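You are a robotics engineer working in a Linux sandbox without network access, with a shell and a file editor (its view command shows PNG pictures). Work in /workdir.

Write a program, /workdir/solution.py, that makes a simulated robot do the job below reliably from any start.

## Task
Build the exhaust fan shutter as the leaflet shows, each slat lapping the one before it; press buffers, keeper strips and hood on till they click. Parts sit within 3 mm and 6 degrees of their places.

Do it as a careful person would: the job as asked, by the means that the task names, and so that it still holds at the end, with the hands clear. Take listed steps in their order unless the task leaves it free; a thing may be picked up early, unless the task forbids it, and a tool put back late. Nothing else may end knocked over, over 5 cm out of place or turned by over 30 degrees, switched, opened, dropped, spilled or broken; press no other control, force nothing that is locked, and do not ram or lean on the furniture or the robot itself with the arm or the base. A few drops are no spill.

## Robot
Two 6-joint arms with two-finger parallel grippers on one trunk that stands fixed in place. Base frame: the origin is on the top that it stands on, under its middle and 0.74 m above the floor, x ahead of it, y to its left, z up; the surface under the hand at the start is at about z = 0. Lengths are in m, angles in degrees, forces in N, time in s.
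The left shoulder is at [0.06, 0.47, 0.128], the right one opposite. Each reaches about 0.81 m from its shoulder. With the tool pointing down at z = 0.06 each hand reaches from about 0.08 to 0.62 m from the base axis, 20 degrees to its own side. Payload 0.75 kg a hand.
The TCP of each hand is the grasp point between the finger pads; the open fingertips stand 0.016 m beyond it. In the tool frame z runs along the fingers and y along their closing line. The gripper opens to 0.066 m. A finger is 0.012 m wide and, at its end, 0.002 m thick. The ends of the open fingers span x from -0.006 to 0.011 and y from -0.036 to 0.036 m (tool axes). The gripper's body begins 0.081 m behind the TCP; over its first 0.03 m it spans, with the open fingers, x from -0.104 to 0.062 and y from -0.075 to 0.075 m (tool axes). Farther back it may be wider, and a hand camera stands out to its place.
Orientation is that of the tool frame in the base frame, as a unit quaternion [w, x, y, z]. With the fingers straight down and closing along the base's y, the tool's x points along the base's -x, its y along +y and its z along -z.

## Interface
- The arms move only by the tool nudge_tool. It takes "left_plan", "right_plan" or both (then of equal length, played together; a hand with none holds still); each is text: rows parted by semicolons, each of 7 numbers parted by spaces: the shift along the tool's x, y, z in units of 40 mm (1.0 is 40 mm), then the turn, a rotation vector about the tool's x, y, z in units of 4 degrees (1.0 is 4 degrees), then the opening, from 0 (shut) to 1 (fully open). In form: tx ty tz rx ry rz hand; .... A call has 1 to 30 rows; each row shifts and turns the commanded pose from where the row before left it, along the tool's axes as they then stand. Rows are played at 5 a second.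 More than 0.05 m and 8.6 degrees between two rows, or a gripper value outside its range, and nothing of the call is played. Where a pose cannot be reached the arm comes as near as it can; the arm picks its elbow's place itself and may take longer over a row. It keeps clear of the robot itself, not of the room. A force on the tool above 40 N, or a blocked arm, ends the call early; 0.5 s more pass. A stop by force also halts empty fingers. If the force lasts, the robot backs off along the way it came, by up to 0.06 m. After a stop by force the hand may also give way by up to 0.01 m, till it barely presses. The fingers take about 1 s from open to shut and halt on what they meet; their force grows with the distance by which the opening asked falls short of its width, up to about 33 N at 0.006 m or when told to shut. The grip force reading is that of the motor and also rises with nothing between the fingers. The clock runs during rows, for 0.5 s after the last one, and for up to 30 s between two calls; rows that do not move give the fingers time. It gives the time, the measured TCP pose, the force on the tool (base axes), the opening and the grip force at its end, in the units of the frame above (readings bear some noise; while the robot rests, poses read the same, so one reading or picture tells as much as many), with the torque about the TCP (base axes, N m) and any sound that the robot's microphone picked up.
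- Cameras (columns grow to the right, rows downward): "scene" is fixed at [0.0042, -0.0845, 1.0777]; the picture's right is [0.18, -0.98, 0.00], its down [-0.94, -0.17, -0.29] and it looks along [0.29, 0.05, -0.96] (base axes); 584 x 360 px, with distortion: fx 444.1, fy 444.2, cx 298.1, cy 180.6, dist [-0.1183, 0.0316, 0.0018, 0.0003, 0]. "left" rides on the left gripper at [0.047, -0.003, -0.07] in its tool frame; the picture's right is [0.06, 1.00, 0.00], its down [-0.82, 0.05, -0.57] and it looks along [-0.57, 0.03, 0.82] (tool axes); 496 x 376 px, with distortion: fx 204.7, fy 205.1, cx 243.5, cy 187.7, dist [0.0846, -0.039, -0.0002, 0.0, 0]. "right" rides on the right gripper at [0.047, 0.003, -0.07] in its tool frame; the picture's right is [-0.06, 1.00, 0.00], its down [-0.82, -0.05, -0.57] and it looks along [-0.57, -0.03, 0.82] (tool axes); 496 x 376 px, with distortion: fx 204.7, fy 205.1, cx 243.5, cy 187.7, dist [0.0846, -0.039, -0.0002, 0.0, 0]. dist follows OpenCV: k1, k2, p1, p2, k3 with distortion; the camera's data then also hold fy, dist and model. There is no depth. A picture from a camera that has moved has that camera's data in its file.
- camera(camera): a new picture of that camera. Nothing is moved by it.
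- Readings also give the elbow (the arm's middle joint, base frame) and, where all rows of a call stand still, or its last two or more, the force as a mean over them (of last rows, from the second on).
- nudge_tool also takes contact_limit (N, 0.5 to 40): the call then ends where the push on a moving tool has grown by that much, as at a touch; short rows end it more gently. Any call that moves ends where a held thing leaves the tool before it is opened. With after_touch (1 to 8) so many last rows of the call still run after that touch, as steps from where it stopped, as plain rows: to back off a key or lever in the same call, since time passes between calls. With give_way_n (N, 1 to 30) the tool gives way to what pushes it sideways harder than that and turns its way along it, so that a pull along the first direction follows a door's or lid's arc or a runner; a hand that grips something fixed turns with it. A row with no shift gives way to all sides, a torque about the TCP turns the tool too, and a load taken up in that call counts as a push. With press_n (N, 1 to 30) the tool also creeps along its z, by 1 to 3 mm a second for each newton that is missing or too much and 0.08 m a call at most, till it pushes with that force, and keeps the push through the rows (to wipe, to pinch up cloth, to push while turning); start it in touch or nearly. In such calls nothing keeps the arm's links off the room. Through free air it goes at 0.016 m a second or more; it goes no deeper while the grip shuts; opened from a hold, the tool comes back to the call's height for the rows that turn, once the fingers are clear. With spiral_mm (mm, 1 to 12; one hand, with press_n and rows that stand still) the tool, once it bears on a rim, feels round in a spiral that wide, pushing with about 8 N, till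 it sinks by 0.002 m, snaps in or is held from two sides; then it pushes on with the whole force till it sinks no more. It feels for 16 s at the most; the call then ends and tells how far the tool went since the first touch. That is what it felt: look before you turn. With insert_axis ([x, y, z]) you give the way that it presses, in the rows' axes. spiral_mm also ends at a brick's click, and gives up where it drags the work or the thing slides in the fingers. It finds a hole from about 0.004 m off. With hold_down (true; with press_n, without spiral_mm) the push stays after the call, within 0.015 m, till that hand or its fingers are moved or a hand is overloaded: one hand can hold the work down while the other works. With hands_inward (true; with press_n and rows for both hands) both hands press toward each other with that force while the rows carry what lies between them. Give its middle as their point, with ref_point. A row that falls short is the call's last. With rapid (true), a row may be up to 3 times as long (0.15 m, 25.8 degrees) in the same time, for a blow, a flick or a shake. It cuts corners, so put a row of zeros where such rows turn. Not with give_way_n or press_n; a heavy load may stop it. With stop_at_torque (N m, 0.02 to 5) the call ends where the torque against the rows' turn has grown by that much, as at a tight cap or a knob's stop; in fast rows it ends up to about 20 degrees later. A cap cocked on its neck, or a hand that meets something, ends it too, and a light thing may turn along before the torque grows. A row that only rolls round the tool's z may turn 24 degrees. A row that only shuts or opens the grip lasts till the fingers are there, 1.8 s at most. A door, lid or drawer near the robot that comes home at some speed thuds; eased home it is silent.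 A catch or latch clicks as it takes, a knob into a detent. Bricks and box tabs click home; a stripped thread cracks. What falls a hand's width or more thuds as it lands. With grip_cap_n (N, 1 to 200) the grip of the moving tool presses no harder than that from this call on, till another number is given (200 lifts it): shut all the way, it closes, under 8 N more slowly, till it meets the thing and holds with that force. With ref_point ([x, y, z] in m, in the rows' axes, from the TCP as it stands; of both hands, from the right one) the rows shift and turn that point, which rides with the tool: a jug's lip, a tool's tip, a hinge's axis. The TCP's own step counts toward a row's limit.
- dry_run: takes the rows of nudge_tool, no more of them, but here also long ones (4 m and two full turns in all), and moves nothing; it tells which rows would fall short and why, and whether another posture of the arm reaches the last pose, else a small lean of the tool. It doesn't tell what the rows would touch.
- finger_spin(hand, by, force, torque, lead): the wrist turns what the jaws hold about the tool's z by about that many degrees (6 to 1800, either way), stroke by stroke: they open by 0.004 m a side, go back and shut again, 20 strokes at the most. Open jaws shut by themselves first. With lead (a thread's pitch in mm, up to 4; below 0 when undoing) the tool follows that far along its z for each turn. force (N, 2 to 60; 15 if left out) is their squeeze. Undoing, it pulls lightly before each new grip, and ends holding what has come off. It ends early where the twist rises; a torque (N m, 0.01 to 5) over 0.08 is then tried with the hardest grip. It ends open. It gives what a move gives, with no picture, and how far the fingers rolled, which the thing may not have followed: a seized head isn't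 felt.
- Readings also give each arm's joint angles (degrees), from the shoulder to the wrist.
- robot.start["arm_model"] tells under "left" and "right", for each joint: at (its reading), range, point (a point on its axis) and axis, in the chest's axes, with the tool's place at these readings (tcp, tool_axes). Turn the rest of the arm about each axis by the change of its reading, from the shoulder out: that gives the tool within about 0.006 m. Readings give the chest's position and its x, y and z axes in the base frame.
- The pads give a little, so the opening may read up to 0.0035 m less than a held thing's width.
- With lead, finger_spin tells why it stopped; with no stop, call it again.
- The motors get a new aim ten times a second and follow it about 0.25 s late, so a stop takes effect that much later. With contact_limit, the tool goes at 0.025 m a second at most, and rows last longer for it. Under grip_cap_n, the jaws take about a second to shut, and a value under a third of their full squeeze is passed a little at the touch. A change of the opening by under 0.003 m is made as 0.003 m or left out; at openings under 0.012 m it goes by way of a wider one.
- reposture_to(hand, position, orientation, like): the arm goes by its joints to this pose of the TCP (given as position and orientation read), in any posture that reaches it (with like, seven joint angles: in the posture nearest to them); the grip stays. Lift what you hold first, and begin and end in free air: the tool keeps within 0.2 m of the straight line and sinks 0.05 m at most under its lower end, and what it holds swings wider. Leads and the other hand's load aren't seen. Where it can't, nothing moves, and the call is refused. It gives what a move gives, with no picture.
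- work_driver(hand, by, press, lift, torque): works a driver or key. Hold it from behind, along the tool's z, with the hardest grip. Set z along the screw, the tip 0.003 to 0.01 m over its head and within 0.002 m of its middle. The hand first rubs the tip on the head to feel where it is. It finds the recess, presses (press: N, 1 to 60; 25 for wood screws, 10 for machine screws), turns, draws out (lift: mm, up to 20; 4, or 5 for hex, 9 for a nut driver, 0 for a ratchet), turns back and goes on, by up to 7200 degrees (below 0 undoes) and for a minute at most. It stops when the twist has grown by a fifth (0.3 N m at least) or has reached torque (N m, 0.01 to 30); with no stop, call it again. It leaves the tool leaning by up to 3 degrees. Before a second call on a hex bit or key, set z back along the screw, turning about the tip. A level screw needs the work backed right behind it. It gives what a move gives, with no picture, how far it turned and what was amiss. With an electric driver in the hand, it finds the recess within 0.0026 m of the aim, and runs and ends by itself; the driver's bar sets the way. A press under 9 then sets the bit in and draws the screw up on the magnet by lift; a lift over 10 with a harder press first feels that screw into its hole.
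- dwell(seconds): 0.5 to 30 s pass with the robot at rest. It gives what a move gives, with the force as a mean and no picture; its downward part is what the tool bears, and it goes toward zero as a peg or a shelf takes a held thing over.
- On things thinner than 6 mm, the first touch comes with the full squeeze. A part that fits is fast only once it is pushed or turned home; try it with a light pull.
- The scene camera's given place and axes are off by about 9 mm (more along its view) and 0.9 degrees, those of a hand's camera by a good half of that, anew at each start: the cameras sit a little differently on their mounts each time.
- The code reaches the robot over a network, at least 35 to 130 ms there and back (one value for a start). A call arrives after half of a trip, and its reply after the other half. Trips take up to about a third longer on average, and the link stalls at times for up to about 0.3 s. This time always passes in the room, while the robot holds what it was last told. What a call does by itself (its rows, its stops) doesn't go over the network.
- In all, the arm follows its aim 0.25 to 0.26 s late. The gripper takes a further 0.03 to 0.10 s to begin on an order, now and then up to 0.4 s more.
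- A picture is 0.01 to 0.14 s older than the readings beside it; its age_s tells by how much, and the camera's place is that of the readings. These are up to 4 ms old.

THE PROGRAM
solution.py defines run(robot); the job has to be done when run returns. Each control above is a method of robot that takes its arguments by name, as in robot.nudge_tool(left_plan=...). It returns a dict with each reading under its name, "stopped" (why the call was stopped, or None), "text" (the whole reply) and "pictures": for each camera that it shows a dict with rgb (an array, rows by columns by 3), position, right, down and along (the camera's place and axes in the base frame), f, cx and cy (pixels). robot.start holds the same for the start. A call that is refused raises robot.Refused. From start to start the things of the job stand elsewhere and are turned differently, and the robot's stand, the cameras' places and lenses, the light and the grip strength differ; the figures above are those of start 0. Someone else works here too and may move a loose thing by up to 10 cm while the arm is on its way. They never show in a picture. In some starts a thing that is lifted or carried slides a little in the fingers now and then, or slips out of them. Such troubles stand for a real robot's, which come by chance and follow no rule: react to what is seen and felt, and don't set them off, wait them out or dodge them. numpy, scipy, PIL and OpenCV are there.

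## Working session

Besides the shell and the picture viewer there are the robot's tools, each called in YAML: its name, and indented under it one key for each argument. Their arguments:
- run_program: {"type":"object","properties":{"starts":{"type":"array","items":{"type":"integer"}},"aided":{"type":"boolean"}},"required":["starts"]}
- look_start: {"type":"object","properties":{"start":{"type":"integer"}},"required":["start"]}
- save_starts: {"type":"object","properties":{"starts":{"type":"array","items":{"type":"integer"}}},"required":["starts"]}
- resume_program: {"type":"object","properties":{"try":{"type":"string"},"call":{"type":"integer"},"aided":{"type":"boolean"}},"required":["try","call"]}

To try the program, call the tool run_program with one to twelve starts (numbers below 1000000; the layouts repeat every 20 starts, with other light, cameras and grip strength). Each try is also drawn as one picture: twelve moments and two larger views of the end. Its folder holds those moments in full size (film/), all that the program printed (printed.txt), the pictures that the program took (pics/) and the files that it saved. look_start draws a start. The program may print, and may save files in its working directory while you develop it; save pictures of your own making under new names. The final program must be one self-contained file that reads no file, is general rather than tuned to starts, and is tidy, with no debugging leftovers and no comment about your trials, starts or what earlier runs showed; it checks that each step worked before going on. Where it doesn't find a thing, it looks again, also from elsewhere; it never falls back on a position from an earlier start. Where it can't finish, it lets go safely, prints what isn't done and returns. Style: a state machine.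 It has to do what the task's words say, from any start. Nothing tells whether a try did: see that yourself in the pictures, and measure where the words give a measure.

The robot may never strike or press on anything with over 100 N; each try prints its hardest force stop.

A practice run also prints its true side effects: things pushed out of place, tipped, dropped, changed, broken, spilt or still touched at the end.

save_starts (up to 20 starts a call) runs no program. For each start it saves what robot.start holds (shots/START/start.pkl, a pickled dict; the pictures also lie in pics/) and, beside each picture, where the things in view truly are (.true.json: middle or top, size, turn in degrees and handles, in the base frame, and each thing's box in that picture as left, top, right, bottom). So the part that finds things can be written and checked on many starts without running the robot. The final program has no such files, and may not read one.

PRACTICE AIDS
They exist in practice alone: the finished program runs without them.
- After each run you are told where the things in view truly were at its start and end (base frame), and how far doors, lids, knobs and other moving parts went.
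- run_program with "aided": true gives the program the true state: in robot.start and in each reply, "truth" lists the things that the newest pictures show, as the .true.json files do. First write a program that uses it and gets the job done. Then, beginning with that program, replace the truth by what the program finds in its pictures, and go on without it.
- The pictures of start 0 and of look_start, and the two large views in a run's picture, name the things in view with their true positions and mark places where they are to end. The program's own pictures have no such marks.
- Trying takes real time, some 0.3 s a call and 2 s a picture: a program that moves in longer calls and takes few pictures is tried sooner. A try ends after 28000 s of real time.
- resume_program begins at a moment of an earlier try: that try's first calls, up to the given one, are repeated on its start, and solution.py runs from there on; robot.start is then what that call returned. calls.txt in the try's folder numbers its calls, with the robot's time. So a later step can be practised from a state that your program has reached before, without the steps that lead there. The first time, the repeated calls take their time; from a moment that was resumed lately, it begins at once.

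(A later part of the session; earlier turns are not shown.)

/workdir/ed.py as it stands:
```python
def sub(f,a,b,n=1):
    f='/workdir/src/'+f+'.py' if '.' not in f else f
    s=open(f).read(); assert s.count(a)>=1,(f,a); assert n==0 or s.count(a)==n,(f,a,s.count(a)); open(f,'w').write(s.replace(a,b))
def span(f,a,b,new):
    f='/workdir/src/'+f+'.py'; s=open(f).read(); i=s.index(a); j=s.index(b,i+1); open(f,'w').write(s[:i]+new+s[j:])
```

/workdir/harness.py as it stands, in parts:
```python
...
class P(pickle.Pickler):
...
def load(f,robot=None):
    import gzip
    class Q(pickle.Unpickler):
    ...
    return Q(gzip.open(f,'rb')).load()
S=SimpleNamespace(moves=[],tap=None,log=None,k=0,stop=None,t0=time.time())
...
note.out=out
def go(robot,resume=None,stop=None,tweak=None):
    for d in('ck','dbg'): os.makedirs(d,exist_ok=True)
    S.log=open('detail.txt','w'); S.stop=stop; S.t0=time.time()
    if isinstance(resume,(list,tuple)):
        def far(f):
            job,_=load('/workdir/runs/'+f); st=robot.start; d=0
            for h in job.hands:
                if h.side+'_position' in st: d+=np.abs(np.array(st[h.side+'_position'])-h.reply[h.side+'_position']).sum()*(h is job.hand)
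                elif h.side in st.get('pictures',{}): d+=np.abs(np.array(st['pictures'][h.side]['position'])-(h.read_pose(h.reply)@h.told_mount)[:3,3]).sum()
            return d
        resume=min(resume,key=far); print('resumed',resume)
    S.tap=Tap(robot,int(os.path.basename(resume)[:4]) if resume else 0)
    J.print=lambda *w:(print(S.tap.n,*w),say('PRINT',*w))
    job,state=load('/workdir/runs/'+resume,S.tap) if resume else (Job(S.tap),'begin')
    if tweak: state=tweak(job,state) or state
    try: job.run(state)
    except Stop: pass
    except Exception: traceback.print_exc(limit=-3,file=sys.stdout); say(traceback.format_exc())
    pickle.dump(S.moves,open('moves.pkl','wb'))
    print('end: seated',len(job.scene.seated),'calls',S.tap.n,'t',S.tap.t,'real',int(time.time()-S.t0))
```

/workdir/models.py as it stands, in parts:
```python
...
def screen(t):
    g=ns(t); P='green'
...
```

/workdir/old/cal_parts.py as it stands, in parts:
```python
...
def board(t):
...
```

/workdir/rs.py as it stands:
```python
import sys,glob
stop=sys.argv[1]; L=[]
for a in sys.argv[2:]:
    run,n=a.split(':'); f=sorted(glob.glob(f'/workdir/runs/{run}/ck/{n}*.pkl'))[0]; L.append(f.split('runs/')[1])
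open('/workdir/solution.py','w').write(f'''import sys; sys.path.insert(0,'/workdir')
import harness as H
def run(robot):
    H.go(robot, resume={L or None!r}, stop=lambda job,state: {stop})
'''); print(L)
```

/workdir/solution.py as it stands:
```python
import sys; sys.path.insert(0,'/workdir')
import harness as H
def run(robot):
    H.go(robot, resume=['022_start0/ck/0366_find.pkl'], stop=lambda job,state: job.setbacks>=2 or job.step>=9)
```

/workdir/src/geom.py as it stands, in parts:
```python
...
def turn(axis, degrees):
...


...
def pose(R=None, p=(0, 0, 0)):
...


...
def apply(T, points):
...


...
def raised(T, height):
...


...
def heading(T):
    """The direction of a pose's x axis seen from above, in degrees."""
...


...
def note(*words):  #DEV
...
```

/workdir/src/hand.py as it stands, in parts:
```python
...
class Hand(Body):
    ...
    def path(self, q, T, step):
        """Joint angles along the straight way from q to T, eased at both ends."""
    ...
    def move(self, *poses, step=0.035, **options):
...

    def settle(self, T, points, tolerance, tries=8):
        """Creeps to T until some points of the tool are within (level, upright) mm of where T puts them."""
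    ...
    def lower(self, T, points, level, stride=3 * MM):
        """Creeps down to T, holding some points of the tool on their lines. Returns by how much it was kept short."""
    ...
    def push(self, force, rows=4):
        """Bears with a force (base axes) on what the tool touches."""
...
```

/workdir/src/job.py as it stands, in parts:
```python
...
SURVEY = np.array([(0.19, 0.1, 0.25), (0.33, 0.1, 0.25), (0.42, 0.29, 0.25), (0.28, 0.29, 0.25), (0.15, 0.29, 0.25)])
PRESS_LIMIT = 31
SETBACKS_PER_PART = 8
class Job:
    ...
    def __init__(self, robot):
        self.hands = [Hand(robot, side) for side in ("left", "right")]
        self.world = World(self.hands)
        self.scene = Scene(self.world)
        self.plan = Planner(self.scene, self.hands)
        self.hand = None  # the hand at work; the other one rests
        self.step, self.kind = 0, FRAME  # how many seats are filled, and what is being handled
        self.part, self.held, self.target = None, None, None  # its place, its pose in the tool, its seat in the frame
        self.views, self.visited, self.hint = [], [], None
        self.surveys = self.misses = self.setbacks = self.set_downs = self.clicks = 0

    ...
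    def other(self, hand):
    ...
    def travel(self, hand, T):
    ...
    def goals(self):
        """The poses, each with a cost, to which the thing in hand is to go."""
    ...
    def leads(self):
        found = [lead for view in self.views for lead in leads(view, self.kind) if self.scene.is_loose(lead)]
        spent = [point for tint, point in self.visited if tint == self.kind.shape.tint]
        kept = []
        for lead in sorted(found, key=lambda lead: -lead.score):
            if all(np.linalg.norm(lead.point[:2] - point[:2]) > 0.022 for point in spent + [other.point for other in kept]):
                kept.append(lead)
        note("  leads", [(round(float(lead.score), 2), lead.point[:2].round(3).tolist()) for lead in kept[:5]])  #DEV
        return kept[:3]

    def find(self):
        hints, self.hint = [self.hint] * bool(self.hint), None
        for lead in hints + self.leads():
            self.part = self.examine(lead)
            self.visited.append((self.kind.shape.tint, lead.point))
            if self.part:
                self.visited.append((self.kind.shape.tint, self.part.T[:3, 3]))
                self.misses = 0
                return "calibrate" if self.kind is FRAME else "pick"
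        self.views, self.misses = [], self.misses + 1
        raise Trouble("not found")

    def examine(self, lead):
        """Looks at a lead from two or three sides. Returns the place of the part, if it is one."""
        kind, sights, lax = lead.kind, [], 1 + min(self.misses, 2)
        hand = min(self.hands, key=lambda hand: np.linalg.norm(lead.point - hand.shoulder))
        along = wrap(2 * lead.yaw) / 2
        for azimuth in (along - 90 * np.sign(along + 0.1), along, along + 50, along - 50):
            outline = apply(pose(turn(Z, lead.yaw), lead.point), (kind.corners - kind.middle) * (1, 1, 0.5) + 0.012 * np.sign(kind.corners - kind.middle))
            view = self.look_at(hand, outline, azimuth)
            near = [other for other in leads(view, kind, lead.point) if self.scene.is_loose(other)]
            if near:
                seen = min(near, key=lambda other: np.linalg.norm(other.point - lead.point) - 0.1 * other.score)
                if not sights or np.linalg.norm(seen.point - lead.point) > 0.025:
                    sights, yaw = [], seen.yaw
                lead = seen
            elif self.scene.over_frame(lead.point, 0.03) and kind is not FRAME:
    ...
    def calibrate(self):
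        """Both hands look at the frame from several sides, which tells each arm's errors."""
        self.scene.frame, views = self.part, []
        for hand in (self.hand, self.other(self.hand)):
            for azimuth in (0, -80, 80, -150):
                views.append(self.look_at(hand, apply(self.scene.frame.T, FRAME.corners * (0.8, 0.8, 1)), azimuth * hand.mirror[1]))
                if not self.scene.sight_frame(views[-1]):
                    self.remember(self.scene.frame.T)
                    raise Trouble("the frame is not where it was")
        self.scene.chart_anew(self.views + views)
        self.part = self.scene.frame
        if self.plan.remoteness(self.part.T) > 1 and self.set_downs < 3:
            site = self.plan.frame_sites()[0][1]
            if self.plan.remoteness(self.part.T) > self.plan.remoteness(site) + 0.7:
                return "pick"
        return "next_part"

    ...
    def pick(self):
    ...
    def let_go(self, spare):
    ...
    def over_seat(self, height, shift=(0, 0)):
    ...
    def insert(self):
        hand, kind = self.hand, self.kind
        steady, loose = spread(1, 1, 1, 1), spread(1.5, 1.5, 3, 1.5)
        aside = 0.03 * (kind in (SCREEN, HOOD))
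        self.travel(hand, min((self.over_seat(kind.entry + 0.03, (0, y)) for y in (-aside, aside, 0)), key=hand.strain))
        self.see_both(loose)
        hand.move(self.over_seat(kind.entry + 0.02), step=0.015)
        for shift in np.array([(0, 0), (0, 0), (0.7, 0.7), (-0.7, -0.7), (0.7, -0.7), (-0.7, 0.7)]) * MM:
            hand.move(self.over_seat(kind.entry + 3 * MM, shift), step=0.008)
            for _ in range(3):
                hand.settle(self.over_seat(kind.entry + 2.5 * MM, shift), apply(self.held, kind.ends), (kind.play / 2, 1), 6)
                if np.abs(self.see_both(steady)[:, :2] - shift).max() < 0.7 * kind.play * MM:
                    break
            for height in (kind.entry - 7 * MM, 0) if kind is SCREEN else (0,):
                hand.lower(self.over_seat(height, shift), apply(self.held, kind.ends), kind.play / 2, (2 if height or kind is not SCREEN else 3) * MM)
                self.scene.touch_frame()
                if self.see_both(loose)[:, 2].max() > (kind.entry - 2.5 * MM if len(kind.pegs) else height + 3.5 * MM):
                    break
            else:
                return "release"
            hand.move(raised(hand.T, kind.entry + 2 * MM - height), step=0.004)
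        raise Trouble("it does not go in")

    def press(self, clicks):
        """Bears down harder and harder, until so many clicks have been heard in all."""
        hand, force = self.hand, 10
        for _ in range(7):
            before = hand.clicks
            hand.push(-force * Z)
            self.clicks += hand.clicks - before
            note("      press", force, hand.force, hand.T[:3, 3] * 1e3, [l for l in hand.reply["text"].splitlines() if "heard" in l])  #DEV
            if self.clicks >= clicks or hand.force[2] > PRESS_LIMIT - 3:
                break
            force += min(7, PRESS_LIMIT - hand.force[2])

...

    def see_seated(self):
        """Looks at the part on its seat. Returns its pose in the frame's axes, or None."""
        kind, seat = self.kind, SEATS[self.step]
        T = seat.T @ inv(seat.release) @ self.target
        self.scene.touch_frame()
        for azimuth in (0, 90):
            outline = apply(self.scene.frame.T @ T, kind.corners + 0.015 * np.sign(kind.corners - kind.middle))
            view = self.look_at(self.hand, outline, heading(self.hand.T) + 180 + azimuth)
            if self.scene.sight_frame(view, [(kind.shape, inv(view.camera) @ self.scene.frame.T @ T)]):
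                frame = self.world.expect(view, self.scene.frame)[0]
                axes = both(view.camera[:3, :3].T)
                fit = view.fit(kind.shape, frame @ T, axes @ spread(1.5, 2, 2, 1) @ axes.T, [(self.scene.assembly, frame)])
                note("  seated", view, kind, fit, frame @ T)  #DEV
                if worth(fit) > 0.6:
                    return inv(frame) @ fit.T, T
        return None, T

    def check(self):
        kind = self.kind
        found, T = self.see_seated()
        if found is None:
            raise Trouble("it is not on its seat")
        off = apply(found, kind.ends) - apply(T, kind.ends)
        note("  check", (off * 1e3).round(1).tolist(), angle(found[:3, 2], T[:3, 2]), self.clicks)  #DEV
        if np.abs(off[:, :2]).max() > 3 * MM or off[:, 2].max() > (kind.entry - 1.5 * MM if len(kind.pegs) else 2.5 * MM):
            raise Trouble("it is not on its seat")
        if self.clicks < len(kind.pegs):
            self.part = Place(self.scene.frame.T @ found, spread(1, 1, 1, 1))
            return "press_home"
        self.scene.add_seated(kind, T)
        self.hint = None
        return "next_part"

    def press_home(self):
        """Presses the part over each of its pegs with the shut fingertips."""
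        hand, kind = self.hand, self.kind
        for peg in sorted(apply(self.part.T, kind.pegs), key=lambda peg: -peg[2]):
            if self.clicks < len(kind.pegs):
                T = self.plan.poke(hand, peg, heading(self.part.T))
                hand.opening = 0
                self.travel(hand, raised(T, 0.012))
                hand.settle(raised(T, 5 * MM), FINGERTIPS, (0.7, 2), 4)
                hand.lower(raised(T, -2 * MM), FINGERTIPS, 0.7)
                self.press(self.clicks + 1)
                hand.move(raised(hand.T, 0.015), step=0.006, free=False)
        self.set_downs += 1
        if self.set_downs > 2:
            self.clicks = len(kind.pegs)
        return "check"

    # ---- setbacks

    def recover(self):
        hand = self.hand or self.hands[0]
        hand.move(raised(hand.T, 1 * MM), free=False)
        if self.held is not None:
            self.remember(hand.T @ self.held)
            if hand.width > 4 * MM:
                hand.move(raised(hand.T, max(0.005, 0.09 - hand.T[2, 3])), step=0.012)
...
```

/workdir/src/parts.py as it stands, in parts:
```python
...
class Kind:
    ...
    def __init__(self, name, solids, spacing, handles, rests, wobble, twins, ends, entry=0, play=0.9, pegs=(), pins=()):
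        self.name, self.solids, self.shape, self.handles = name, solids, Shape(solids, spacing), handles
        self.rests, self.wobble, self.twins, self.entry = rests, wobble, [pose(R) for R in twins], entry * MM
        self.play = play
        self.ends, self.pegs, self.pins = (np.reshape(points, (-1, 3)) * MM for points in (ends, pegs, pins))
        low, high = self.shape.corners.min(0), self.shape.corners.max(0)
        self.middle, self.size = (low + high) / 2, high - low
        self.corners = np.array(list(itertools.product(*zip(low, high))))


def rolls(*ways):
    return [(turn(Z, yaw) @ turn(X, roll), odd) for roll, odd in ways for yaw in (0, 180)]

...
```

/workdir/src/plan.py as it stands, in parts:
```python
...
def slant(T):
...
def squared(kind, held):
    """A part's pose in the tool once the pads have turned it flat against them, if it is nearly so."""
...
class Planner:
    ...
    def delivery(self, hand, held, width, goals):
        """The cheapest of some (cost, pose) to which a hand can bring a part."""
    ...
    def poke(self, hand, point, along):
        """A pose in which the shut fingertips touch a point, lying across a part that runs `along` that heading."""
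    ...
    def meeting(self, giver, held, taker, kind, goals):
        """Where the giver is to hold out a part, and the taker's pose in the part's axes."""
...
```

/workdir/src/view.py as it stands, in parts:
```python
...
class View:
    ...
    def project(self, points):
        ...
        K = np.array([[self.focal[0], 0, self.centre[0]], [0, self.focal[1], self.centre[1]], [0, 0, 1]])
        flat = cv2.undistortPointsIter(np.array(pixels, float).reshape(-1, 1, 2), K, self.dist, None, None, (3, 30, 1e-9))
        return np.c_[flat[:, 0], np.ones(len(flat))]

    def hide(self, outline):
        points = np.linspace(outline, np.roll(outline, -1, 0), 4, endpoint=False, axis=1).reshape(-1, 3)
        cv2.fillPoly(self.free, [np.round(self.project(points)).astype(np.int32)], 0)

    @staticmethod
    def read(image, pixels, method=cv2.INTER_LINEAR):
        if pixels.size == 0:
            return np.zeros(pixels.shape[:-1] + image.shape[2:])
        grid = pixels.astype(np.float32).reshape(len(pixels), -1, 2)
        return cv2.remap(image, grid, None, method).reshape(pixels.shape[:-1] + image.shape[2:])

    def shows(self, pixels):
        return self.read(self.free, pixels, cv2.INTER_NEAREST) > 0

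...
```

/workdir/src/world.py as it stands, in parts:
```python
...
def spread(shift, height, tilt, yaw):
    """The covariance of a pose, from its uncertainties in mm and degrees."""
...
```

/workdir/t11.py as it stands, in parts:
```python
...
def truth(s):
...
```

View /workdir/v/m.png

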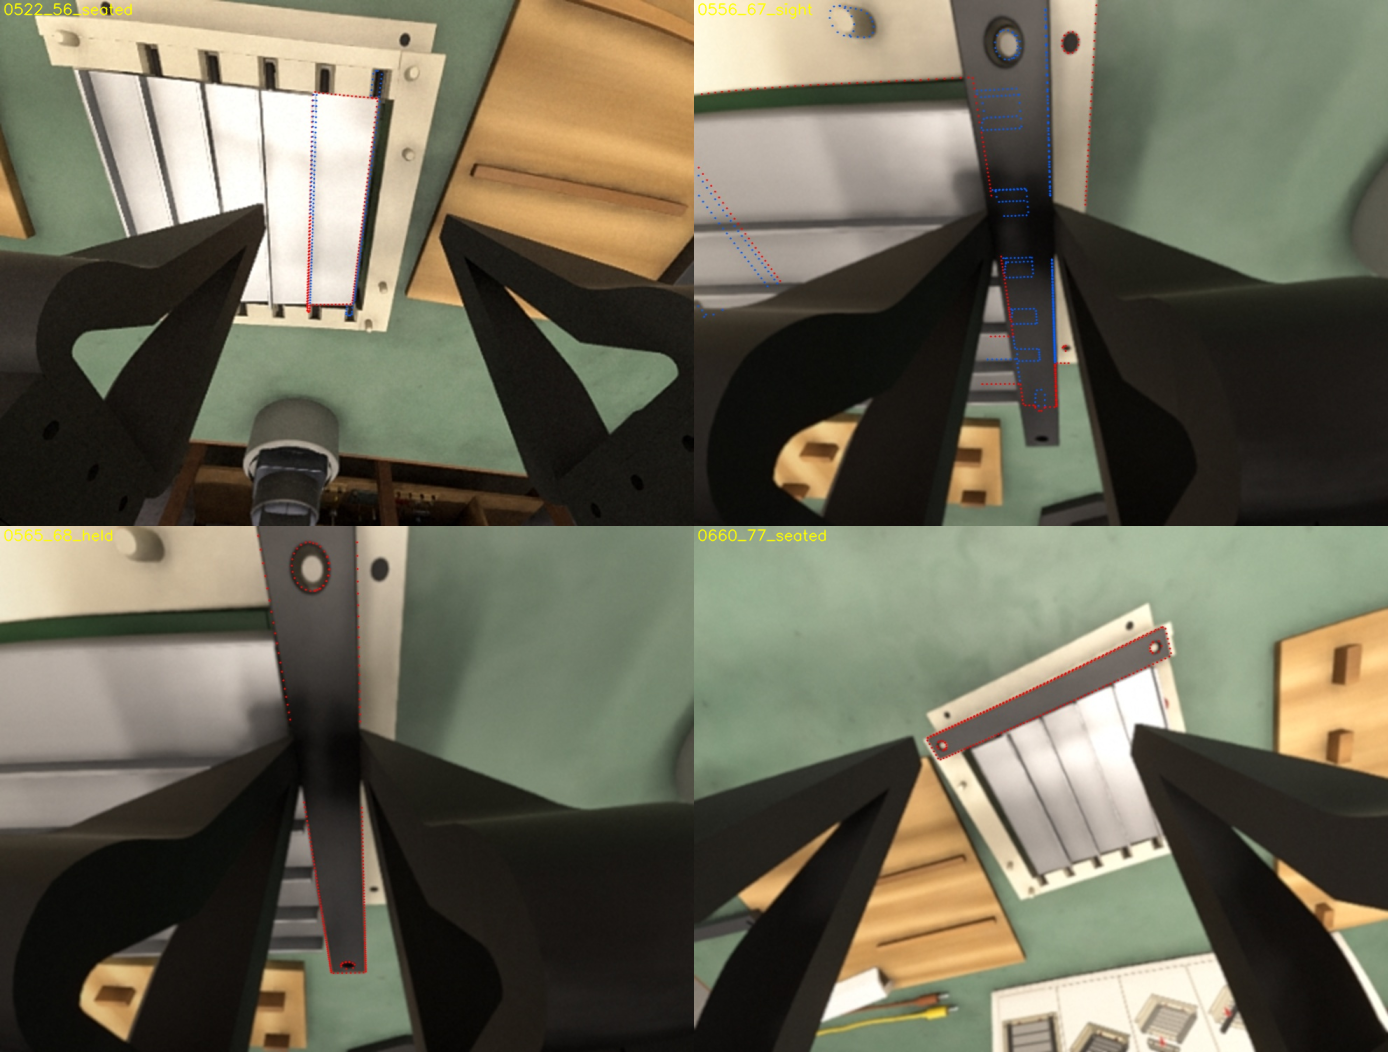

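```bash
cd /workdir; python - <<'E'
from ed import *
# leads bookkeeping
sub('view','''    @staticmethod
    def read(''','''    def hide_round(self, points):
        if points[:, 2].min() > 0.01:
            cv2.fillConvexPoly(self.free, cv2.convexHull(np.round(self.project(points)).astype(np.int32)), 0)

    @staticmethod
    def read(''')
sub('job','''        spent = [point for tint, point in self.visited if tint == self.kind.shape.tint]
''','''        spent = [lead.point for lead in self.visited if lead.kind is self.kind]
''')
span('job','            self.visited.append((self.kind.shape.tint, lead.point))','                self.misses = 0','''            self.visited.append(lead)
            if self.part:
                for view in self.views:
                    view.hide_round(apply(inv(view.camera) @ self.part.T, self.kind.outline(3 * MM)))
''')
sub('parts','''        self.corners = np.array(list(itertools.product(*zip(low, high))))
''','''        self.corners = np.array(list(itertools.product(*zip(low, high))))

    def outline(self, margin):
        return self.corners + margin * np.sign(self.corners - self.middle)
''')
sub('job','kind.corners + 0.015 * np.sign(kind.corners - kind.middle))','kind.outline(0.015))')
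sub('job','(kind.corners - kind.middle) * (1, 1, 0.5) + 0.012 * np.sign(kind.corners - kind.middle))','(kind.outline(0.012) - kind.middle) * (1, 1, 0.7))')
sub('job','            for azimuth in (0, -80, 80, -150):','            for azimuth in (-50, 50) if self.set_downs else (0, -80, 80, -150):')
# approach
sub('job','''        aside = 0.03 * (kind in (SCREEN, HOOD))
        self.travel(hand, min((self.over_seat(kind.entry + 0.03, (0, y)) for y in (-aside, aside, 0)), key=hand.strain))
''','''        aside = 0.03 * (kind in (SCREEN, KEEPER, HOOD)) * self.target[:2, 1]
        aside *= -np.sign(aside @ self.target[:2, 3])
        self.travel(hand, min((self.over_seat(kind.entry + 0.03, side * aside) for side in (1, -1, 0)), key=hand.strain))
''')
# pressing
span('job','    def press(self','    def see_seated','''    def press(self):
        """Bears down harder and harder, until a click is heard."""
        hand, force = self.hand, 12
        for _ in range(7):
            try:
                hand.push(-force * Z, 6)
            except Trouble:
                break
            note("      press", force, hand.force, hand.T[:3, 3] * 1e3)  #DEV
            if hand.clicks > self.clicks or np.linalg.norm(hand.force) > PRESS_LIMIT - 2.5:
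                break
            force += min(8, PRESS_LIMIT - np.linalg.norm(hand.force))
        hand.push(np.zeros(3), 2)

    def release(self):
        self.clicks, self.pokes = self.hand.clicks, 0
        if len(self.kind.pegs):
            self.press()
        self.let_go(3.5 * MM)
        return "check"

''')
sub('job','PRESS_LIMIT = 31','PRESS_LIMIT = 35')
sub('job','self.set_downs = self.clicks = 0','self.set_downs = self.pokes = self.clicks = 0')
sub('job','        if self.clicks < len(kind.pegs):\n            self.part = Place','        if len(kind.pegs) and self.hand.clicks == self.clicks and self.pokes < 4:\n            self.part = Place')
span('job','    def press_home(self):','    # ---- setbacks','''    def press_home(self):
        """Presses the part with the shut fingertips: in its middle or over one of its pegs, in turn."""
        hand, kind = self.hand, self.kind
        spots = apply(self.part.T, np.vstack([kind.pegs.mean(0), kind.pegs]))
        T = self.plan.poke(hand, spots[self.pokes % len(spots)], heading(self.part.T))
        self.pokes += 1
        hand.opening = 0
        self.travel(hand, raised(T, 0.012))
        hand.settle(raised(T, 5 * MM), FINGERTIPS, (0.7, 2), 4)
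        hand.lower(raised(T, -2 * MM), FINGERTIPS, 0.7)
        self.press()
        hand.move(raised(hand.T, 0.015), step=0.006, free=False)
        return "check"

''')
sub('job','axes @ spread(1.5, 2, 2, 1) @ axes.T','axes @ spread(1.5, 1.5, 1, 1) @ axes.T')
sub('job','''        if np.abs(off[:, :2]).max() > 3 * MM or off[:, 2].max() > (kind.entry - 1.5 * MM if len(kind.pegs) else 2.5 * MM):''','''        if np.abs(off[:, :2]).max() > 3 * MM or off[:, 2].max() > (kind.entry - 1.5 * MM if len(kind.pegs) else 4.5 * MM):''')
sub('harness.py',"'real',int(time.time()-S.t0))","'real',int(time.time()-S.t0),'cpu',int(time.process_time()),'MB',__import__('resource').getrusage(0).ru_maxrss//1024)")
sub('harness.py',"def go(robot,resume=None,stop=None,tweak=None):\n","def go(robot,resume=None,stop=None,tweak=None,only=None):\n    if only: SEATS[:]=[SEATS[i] for i in only]\n")
sub('rs.py',"stop=lambda job,state: {stop})","only={ONLY}, stop=lambda job,state: {stop})")
sub('rs.py',"stop=sys.argv[1]; L=[]","import os; ONLY=os.environ.get('ONLY'); stop=sys.argv[1]; L=[]")
E
python - <<'E'
import sys; sys.path.insert(0,'/workdir')
from t11 import truth
for s in range(20):
    T=truth(s); print(s,[(t['name'].split()[-1][:4],t['centre'],t['yaw'],t['tilt']) for t in T if t['name'] in('rain hood',) or t['name']=='rubber buffer' and t['tilt']>10 or t['name']=='keeper strip' and t['tilt']>5])
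E
ONLY='[10,8,1,2,9]' python rs.py 'job.setbacks>=3'; cat solution.py
```

```text
0 [('hood', [0.472, -0.314, 0.016], -78.0, 105)]
1 [('hood', [0.425, -0.225, 0.027], -90.0, 0)]
2 [('stri', [0.205, -0.323, 0.015], -99.0, 6), ('hood', [0.475, -0.225, 0.027], -90.0, 0)]
3 [('hood', [0.535, -0.197, 0.017], 178.0, 112)]
4 [('hood', [0.43, -0.183, 0.027], -93.0, 0)]
5 [('hood', [0.427, -0.236, 0.027], -89.0, 0)]
6 [('hood', [0.488, -0.247, 0.018], 170.0, 109)]
7 [('hood', [0.475, -0.175, 0.027], -90.0, 0)]
8 [('stri', [0.244, -0.395, 0.014], -106.0, 15), ('hood', [0.456, -0.256, 0.011], 90.0, 119)]
9 [('hood', [0.475, -0.175, 0.027], -90.0, 0)]
10 [('buff', [0.199, -0.201, 0.006], 99.0, 90), ('hood', [0.485, -0.269, 0.012], 93.0, 125)]
11 [('stri', [0.389, -0.376, 0.012], 56.0, 6), ('hood', [0.488, -0.201, 0.016], 74.0, 105)]
12 [('hood', [0.495, -0.249, 0.011], -35.0, 82)]
13 [('hood', [0.475, -0.175, 0.027], -90.0, 0)]
14 [('buff', [0.21, -0.111, 0.006], 176.0, 88), ('stri', [0.303, -0.396, 0.014], -73.0, 14), ('hood', [0.425, -0.225, 0.027], -90.0, 0)]
15 [('stri', [0.206, -0.3, 0.015], -21.0, 14), ('hood', [0.479, -0.194, 0.027], -93.0, 0)]
16 [('hood', [0.475, -0.175, 0.027], -90.0, 0)]
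17 [('hood', [0.492, -0.206, 0.014], -82.0, 87)]
18 [('stri', [0.355, -0.378, 0.011], -120.0, 6), ('hood', [0.573, -0.192, 0.011], 3.0, 82)]
19 [('stri', [0.37, -0.346, 0.014], 59.0, 9), ('hood', [0.475, -0.175, 0.027], -90.0, 0)]
[]
import sys; sys.path.insert(0,'/workdir')
import harness as H
def run(robot):
    H.go(robot, resume=None, only=[10,8,1,2,9], stop=lambda job,state: job.setbacks>=3)
```

```bash
cd /workdir; cat > t17.py <<'E'
import harness as H,glob,time
from src.job import *
job,_=H.load('runs/023_start0/ck/0660_find.pkl')
job.step=10; job.kind=HOOD
sc=job.scene; sc.mat[:]=1; sc.board[:]=0; sc.screen[:]=0; sc.leaflet_foot[:]=9
for c,yaw,roll in [((0.472,-0.314,0.016),-78,105),((0.535,-0.197,0.017),178,112),((0.488,-0.247,0.018),170,109),((0.456,-0.256,0.011),90,116),((0.495,-0.249,0.011),-35,-82),((0.495,-0.249,0.011),-35,82),((0.573,-0.192,0.011),3,82),((0.475,-0.175,0.027),-90,0),((0.475,-0.175,0.027),90,0)]:
    R=turn(Z,yaw)@turn(X,roll); P=pose(R,np.array(c)-R@HOOD.middle); P[2,3]-=apply(P,HOOD.shape.corners)[:,2].min()-0.002
    print('---',c,yaw,roll); t=time.time()
    try:
        hand,g,sp=job.plan.pick(HOOD,P,job.goals()); T,w=g.at(P); held=squared(HOOD,inv(T)@P); print('w',w,'slant',slant(held),time.time()-t)
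        cost,_=job.plan.delivery(hand,held,w,job.goals()); print('deliver',cost)
        if cost>8:
            t=time.time(); Pm,G=job.plan.meeting(hand,held,job.other(hand),HOOD,job.goals()); print('time',time.time()-t,'giver',(Pm@inv(held))[:3,2],'taker',(Pm@G)[:3,2],'hood x',Pm[:3,0],'tips',apply(inv(held),FINGERTIPS)*1e3,apply(G,FINGERTIPS)*1e3)
    except Trouble as e: print(e)
E
python t17.py | cut -c1-260
```

```text
--- (0.472, -0.314, 0.016) -78 105
   pick right 9.23 -1 0.046 0 0.013 sunk 0
w 0.03746504781547266 slant 90.17076105801945 0.40103673934936523
deliver inf
   meeting 0.902 (array([[-1.  , -0.  , -0.  ,  0.25],       [ 0.  , -0.71,  0.71,  0.16],       [-0.  ,  0.71,  0.71,  0.13],       [ 0.  ,  0.  ,  0.  ,  1.  ]]), array([[ 1.  ,  0.  ,  0.  ,  0.03],       [ 0.  , -1.  ,  0.  ,  0.  ],       [ 0.  ,  0.  , -
time 0.22633981704711914 giver [-0.    0.71 -0.71] taker [ 0.   -0.71 -0.71] hood x [-1.  0. -0.] tips [[-46.    -5.7   17.71]] [[34.  0.  3.]]
--- (0.535, -0.197, 0.017) 178 112
   pick right 9.23 1 0.046 0 0.013 sunk 0
w 0.03727452733592984 slant 112.0 0.2978825569152832
deliver inf
   meeting 0.747 (array([[-1.  ,  0.  ,  0.  ,  0.32],       [ 0.  , -0.56,  0.83, -0.16],       [ 0.  ,  0.83,  0.56,  0.13],       [ 0.  ,  0.  ,  0.  ,  1.  ]]), array([[-1.  ,  0.  ,  0.  , -0.03],       [ 0.  ,  1.  ,  0.  ,  0.  ],       [ 0.  ,  0.  , -
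time 0.2765536308288574 giver [ 0.    0.83 -0.56] taker [ 0.   -0.83 -0.56] hood x [-1.  0.  0.] tips [[46.   -6.97 19.28]] [[-34.   0.   3.]]
--- (0.488, -0.247, 0.018) 170 109
   pick right 9.23 1 0.046 0 0.013 sunk 0
w 0.03742457752792988 slant 109.0 0.3741645812988281
deliver inf
   meeting 0.51 (array([[-1.  ,  0.  ,  0.  ,  0.32],       [ 0.  , -0.58,  0.81, -0.16],       [ 0.  ,  0.81,  0.58,  0.13],       [ 0.  ,  0.  ,  0.  ,  1.  ]]), array([[-1.  ,  0.  ,  0.  , -0.03],       [ 0.  ,  1.  ,  0.  ,  0.  ],       [ 0.  ,  0.  , -1
time 0.24778032302856445 giver [ 0.    0.81 -0.58] taker [ 0.   -0.81 -0.58] hood x [-1.  0.  0.] tips [[46.   -6.11 18.8 ]] [[-34.   0.   3.]]
--- (0.456, -0.256, 0.011) 90 116
   pick right 9.23 1 0.046 0 0.013 sunk 0
w 0.036915645593376456 slant 116.00000000000001 0.35437965393066406
deliver inf
   meeting 1.19 (array([[-1.  ,  0.  ,  0.  ,  0.32],       [ 0.  , -0.53,  0.85, -0.16],       [ 0.  ,  0.85,  0.53,  0.13],       [ 0.  ,  0.  ,  0.  ,  1.  ]]), array([[-1.  ,  0.  ,  0.  , -0.03],       [ 0.  ,  1.  ,  0.  ,  0.  ],       [ 0.  ,  0.  , -1
time 0.5182754993438721 giver [ 0.    0.85 -0.53] taker [ 0.   -0.85 -0.53] hood x [-1.  0.  0.] tips [[46.   -8.04 20.07]] [[-34.   0.   3.]]
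--- (0.495, -0.249, 0.011) -35 -82
   pick right 9.23 1 0.046 0 0.013 sunk 0
w 0.03709705072468123 slant 89.97403130675985 0.38555264472961426
deliver inf
   meeting 0.927 (array([[ 1.  ,  0.  ,  0.  ,  0.25],       [-0.  ,  0.71,  0.71,  0.16],       [-0.  , -0.71,  0.71,  0.13],       [ 0.  ,  0.  ,  0.  ,  1.  ]]), array([[-1.  ,  0.  ,  0.  , -0.04],       [ 0.  ,  1.  ,  0.  ,  0.  ],       [ 0.  ,  0.  , -
time 0.22231149673461914 giver [ 0.    0.71 -0.71] taker [-0.   -0.71 -0.71] hood x [ 1. -0. -0.] tips [[46.    8.29 16.72]] [[-46.   0.   3.]]
--- (0.495, -0.249, 0.011) -35 82
   pick right 9.23 1 0.046 0 0.013 sunk 0
w 0.037145761310017233 slant 89.97403130675985 0.34621143341064453
deliver inf
   meeting 0.927 (array([[-1.  ,  0.  ,  0.  ,  0.25],       [ 0.  , -0.71,  0.71, -0.16],       [ 0.  ,  0.71,  0.71,  0.13],       [ 0.  ,  0.  ,  0.  ,  1.  ]]), array([[-1.  ,  0.  ,  0.  , -0.04],       [ 0.  ,  1.  ,  0.  ,  0.  ],       [ 0.  ,  0.  , -
time 0.20477676391601562 giver [ 0.    0.71 -0.71] taker [-0.   -0.71 -0.71] hood x [-1.  0.  0.] tips [[46.   -8.29 16.75]] [[-46.   0.   3.]]
--- (0.573, -0.192, 0.011) 3 82
   pick right 9.23 -1 0.046 0 0.013 sunk 0
w 0.03714576131001726 slant 89.97403130675985 0.21640253067016602
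deliver inf
   meeting 1.08 (array([[-1.  , -0.  , -0.  ,  0.25],       [ 0.  , -0.71,  0.71,  0.16],       [-0.  ,  0.71,  0.71,  0.13],       [ 0.  ,  0.  ,  0.  ,  1.  ]]), array([[ 1.  ,  0.  ,  0.  ,  0.03],       [ 0.  , -1.  ,  0.  ,  0.  ],       [ 0.  ,  0.  , -1
time 0.21863770484924316 giver [-0.    0.71 -0.71] taker [ 0.   -0.71 -0.71] hood x [-1.  0. -0.] tips [[-46.    -8.29  16.75]] [[34.  0.  3.]]
--- (0.475, -0.175, 0.027) -90 0
   pick right 0 1 0.024 0 0.013 sunk 0
w 0.018000000000000016 slant 0.0 0.008834600448608398
deliver 0.0
--- (0.475, -0.175, 0.027) 90 0
   pick right 0 1 0.024 0 0.013 sunk 0
w 0.018000000000000016 slant 0.0 0.008330106735229492
deliver 0.0
```

```bash
cd /workdir && ls && cat solution.py && wc -l src/*.py && cat harness.py rs.py
```

```text
__pycache__
cal_frame.py
dev.py
ed.py
exp1.py
exp2.py
exp3.py
fits.pkl
gather.py
grab.py
harness.py
lib0.py
models.py
off.py
old
pics
plot.py
rs.py
runs
sh.py
shots
solution.py
src
start0
store
t1.py
t10.py
t11.py
t12.py
t13.py
t14.py
t15.py
t16.py
t17.py
t2.py
t3.py
t4.py
t5.py
t6.py
t7.py
t8.py
t9.py
v
vis0.py
import sys; sys.path.insert(0,'/workdir')
import harness as H
def run(robot):
    H.go(robot, resume=None, only=[10,8,1,2,9], stop=lambda job,state: job.setbacks>=3)
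   99 src/body.py
   80 src/geom.py
  211 src/hand.py
  448 src/job.py
   53 src/kin.py
  111 src/parts.py
  240 src/plan.py
  115 src/scene.py
   91 src/seek.py
  101 src/shape.py
  206 src/view.py
   82 src/world.py
 1837 total
"""Dev harness: logs, overlays and checkpoints for the Job."""
import sys,os,pickle,time,hashlib,io,traceback
sys.path.insert(0,'/workdir')
from src.job import *
import src.job as J
from dev import draw,U
np.set_printoptions(linewidth=200,suppress=True,precision=2)
KINDS=dict(FRAME=FRAME,SCREEN=SCREEN,BUFFER=BUFFER,SLAT=SLAT,KEEPER=KEEPER,HOOD=HOOD)
os.makedirs('/workdir/store',exist_ok=True)
class Tap:
    def __init__(s,robot,n=0): s.r=robot; s.start=robot.start; s.Refused=robot.Refused; s.n=n; s.truth=robot.start.get('truth'); s.t=robot.start.get('t')
    def __getattr__(s,name):
        def f(**k):
            s.n+=1; out=getattr(s.r,name)(**k); s.truth=out.get('truth') or s.truth; s.t=out.get('t',s.t)
            if name=='nudge_tool': S.moves.append((s.n,k,{a:b for a,b in out.items() if a not in('pictures','truth')}))
            odd=[l for l in out['text'].split('\n') if l and not l.startswith(('left','right','t:','chest','camera'))]
            if (odd or out.get('stopped')) and name!='camera': say('    !',out.get('stopped'),' | '.join(odd)[:400])
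            return out
        return f
def revive(cls,d,gain):
    v=cls.__new__(cls); v.__dict__.update(d); v.maps={}; v.image=cv2.GaussianBlur((v.rgb*gain).astype(np.float32),(0,0),0.6); return v
class P(pickle.Pickler):
    def persistent_id(s,o):
        if isinstance(o,Tap): return 'robot'
        if isinstance(o,Kind): return [k for k in KINDS if KINDS[k] is o][0]
        if isinstance(o,np.ndarray) and o.dtype==np.uint8 and o.size>50000:
            f='/workdir/store/'+hashlib.md5(o.tobytes()).hexdigest()+'.png'
            if not os.path.exists(f): cv2.imwrite(f,o)
            return f
    def reducer_override(s,o):
        if isinstance(o,View): return revive,(View,{k:v for k,v in o.__dict__.items() if k not in('image','maps')},o.stance.body.gain)
        return NotImplemented
def dump(o,f):
    import gzip
    with gzip.open(f,'wb',1) as g: P(g).dump(o)
def load(f,robot=None):
    import gzip
    class Q(pickle.Unpickler):
        def persistent_load(s,i): return robot if i=='robot' else KINDS[i] if i in KINDS else cv2.imread(i,-1)
    return Q(gzip.open(f,'rb')).load()
S=SimpleNamespace(moves=[],tap=None,log=None,k=0,stop=None,t0=time.time())
class Stop(BaseException): pass
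def say(*w):
    line=' '.join('%.3g'%x if isinstance(x,(float,np.floating)) else str(x).replace('\n','') for x in w)
    print(S.tap.n if S.tap else '',line,file=S.log or sys.stdout,flush=True)
def out(*w):
    w=list(w)
    if w[0]=='STATE':
        job=w[2]; say('STATE',w[1],job.kind.name,job.step,'t=%s real=%d'%(S.tap.t,time.time()-S.t0))
        dump((job,w[1]),'ck/%04d_%s.pkl'%(S.tap.n,w[1]))
        if S.stop and S.stop(job,w[1]): raise Stop
        return
    vs=[i for i,x in enumerate(w) if isinstance(x,View)]
    if vs:
        i=vs[0]; v=w[i]; rest=w[i+1:]; w=w[:i]; items=[]
        if rest:
            kind,fit=rest[:2]
            if fit is None: w.append('no fit')
            else:
                w.append('W%.2f m%.2f w%.2f c%.2f s%.1f n%d'%(worth(fit),fit.match,fit.weakest,fit.colour,fit.strain,fit.count)); items=[(kind.shape,fit.T)]
                if len(rest)>2: w.append(np.round(both(v.camera[:3,:3])@gap(fit.T,rest[2])*U,1))
        if S.tap:
            S.k+=1; cv2.imwrite('dbg/%04d_%d_%s.jpg'%(S.tap.n,S.k,w[0].strip()),draw(v,items,2)[:,:,::-1])
            dump((v,rest),'dbg/%04d_%d_%s.pkl'%(S.tap.n,S.k,w[0].strip()))
    say(*w)
note.out=out
def go(robot,resume=None,stop=None,tweak=None,only=None):
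    if only: SEATS[:]=[SEATS[i] for i in only]
    for d in('ck','dbg'): os.makedirs(d,exist_ok=True)
    S.log=open('detail.txt','w'); S.stop=stop; S.t0=time.time()
    if isinstance(resume,(list,tuple)):
        def far(f):
            job,_=load('/workdir/runs/'+f); st=robot.start; d=0
            for h in job.hands:
                if h.side+'_position' in st: d+=np.abs(np.array(st[h.side+'_position'])-h.reply[h.side+'_position']).sum()*(h is job.hand)
                elif h.side in st.get('pictures',{}): d+=np.abs(np.array(st['pictures'][h.side]['position'])-(h.read_pose(h.reply)@h.told_mount)[:3,3]).sum()
            return d
        resume=min(resume,key=far); print('resumed',resume)
    S.tap=Tap(robot,int(os.path.basename(resume)[:4]) if resume else 0)
    J.print=lambda *w:(print(S.tap.n,*w),say('PRINT',*w))
    job,state=load('/workdir/runs/'+resume,S.tap) if resume else (Job(S.tap),'begin')
    if tweak: state=tweak(job,state) or state
    try: job.run(state)
    except Stop: pass
    except Exception: traceback.print_exc(limit=-3,file=sys.stdout); say(traceback.format_exc())
    pickle.dump(S.moves,open('moves.pkl','wb'))
    print('end: seated',len(job.scene.seated),'calls',S.tap.n,'t',S.tap.t,'real',int(time.time()-S.t0),'cpu',int(time.process_time()),'MB',__import__('resource').getrusage(0).ru_maxrss//1024)
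import sys,glob
import os; ONLY=os.environ.get('ONLY'); stop=sys.argv[1]; L=[]
for a in sys.argv[2:]:
    run,n=a.split(':'); f=sorted(glob.glob(f'/workdir/runs/{run}/ck/{n}*.pkl'))[0]; L.append(f.split('runs/')[1])
open('/workdir/solution.py','w').write(f'''import sys; sys.path.insert(0,'/workdir')
import harness as H
def run(robot):
    H.go(robot, resume={L or None!r}, only={ONLY}, stop=lambda job,state: {stop})
'''); print(L)
```

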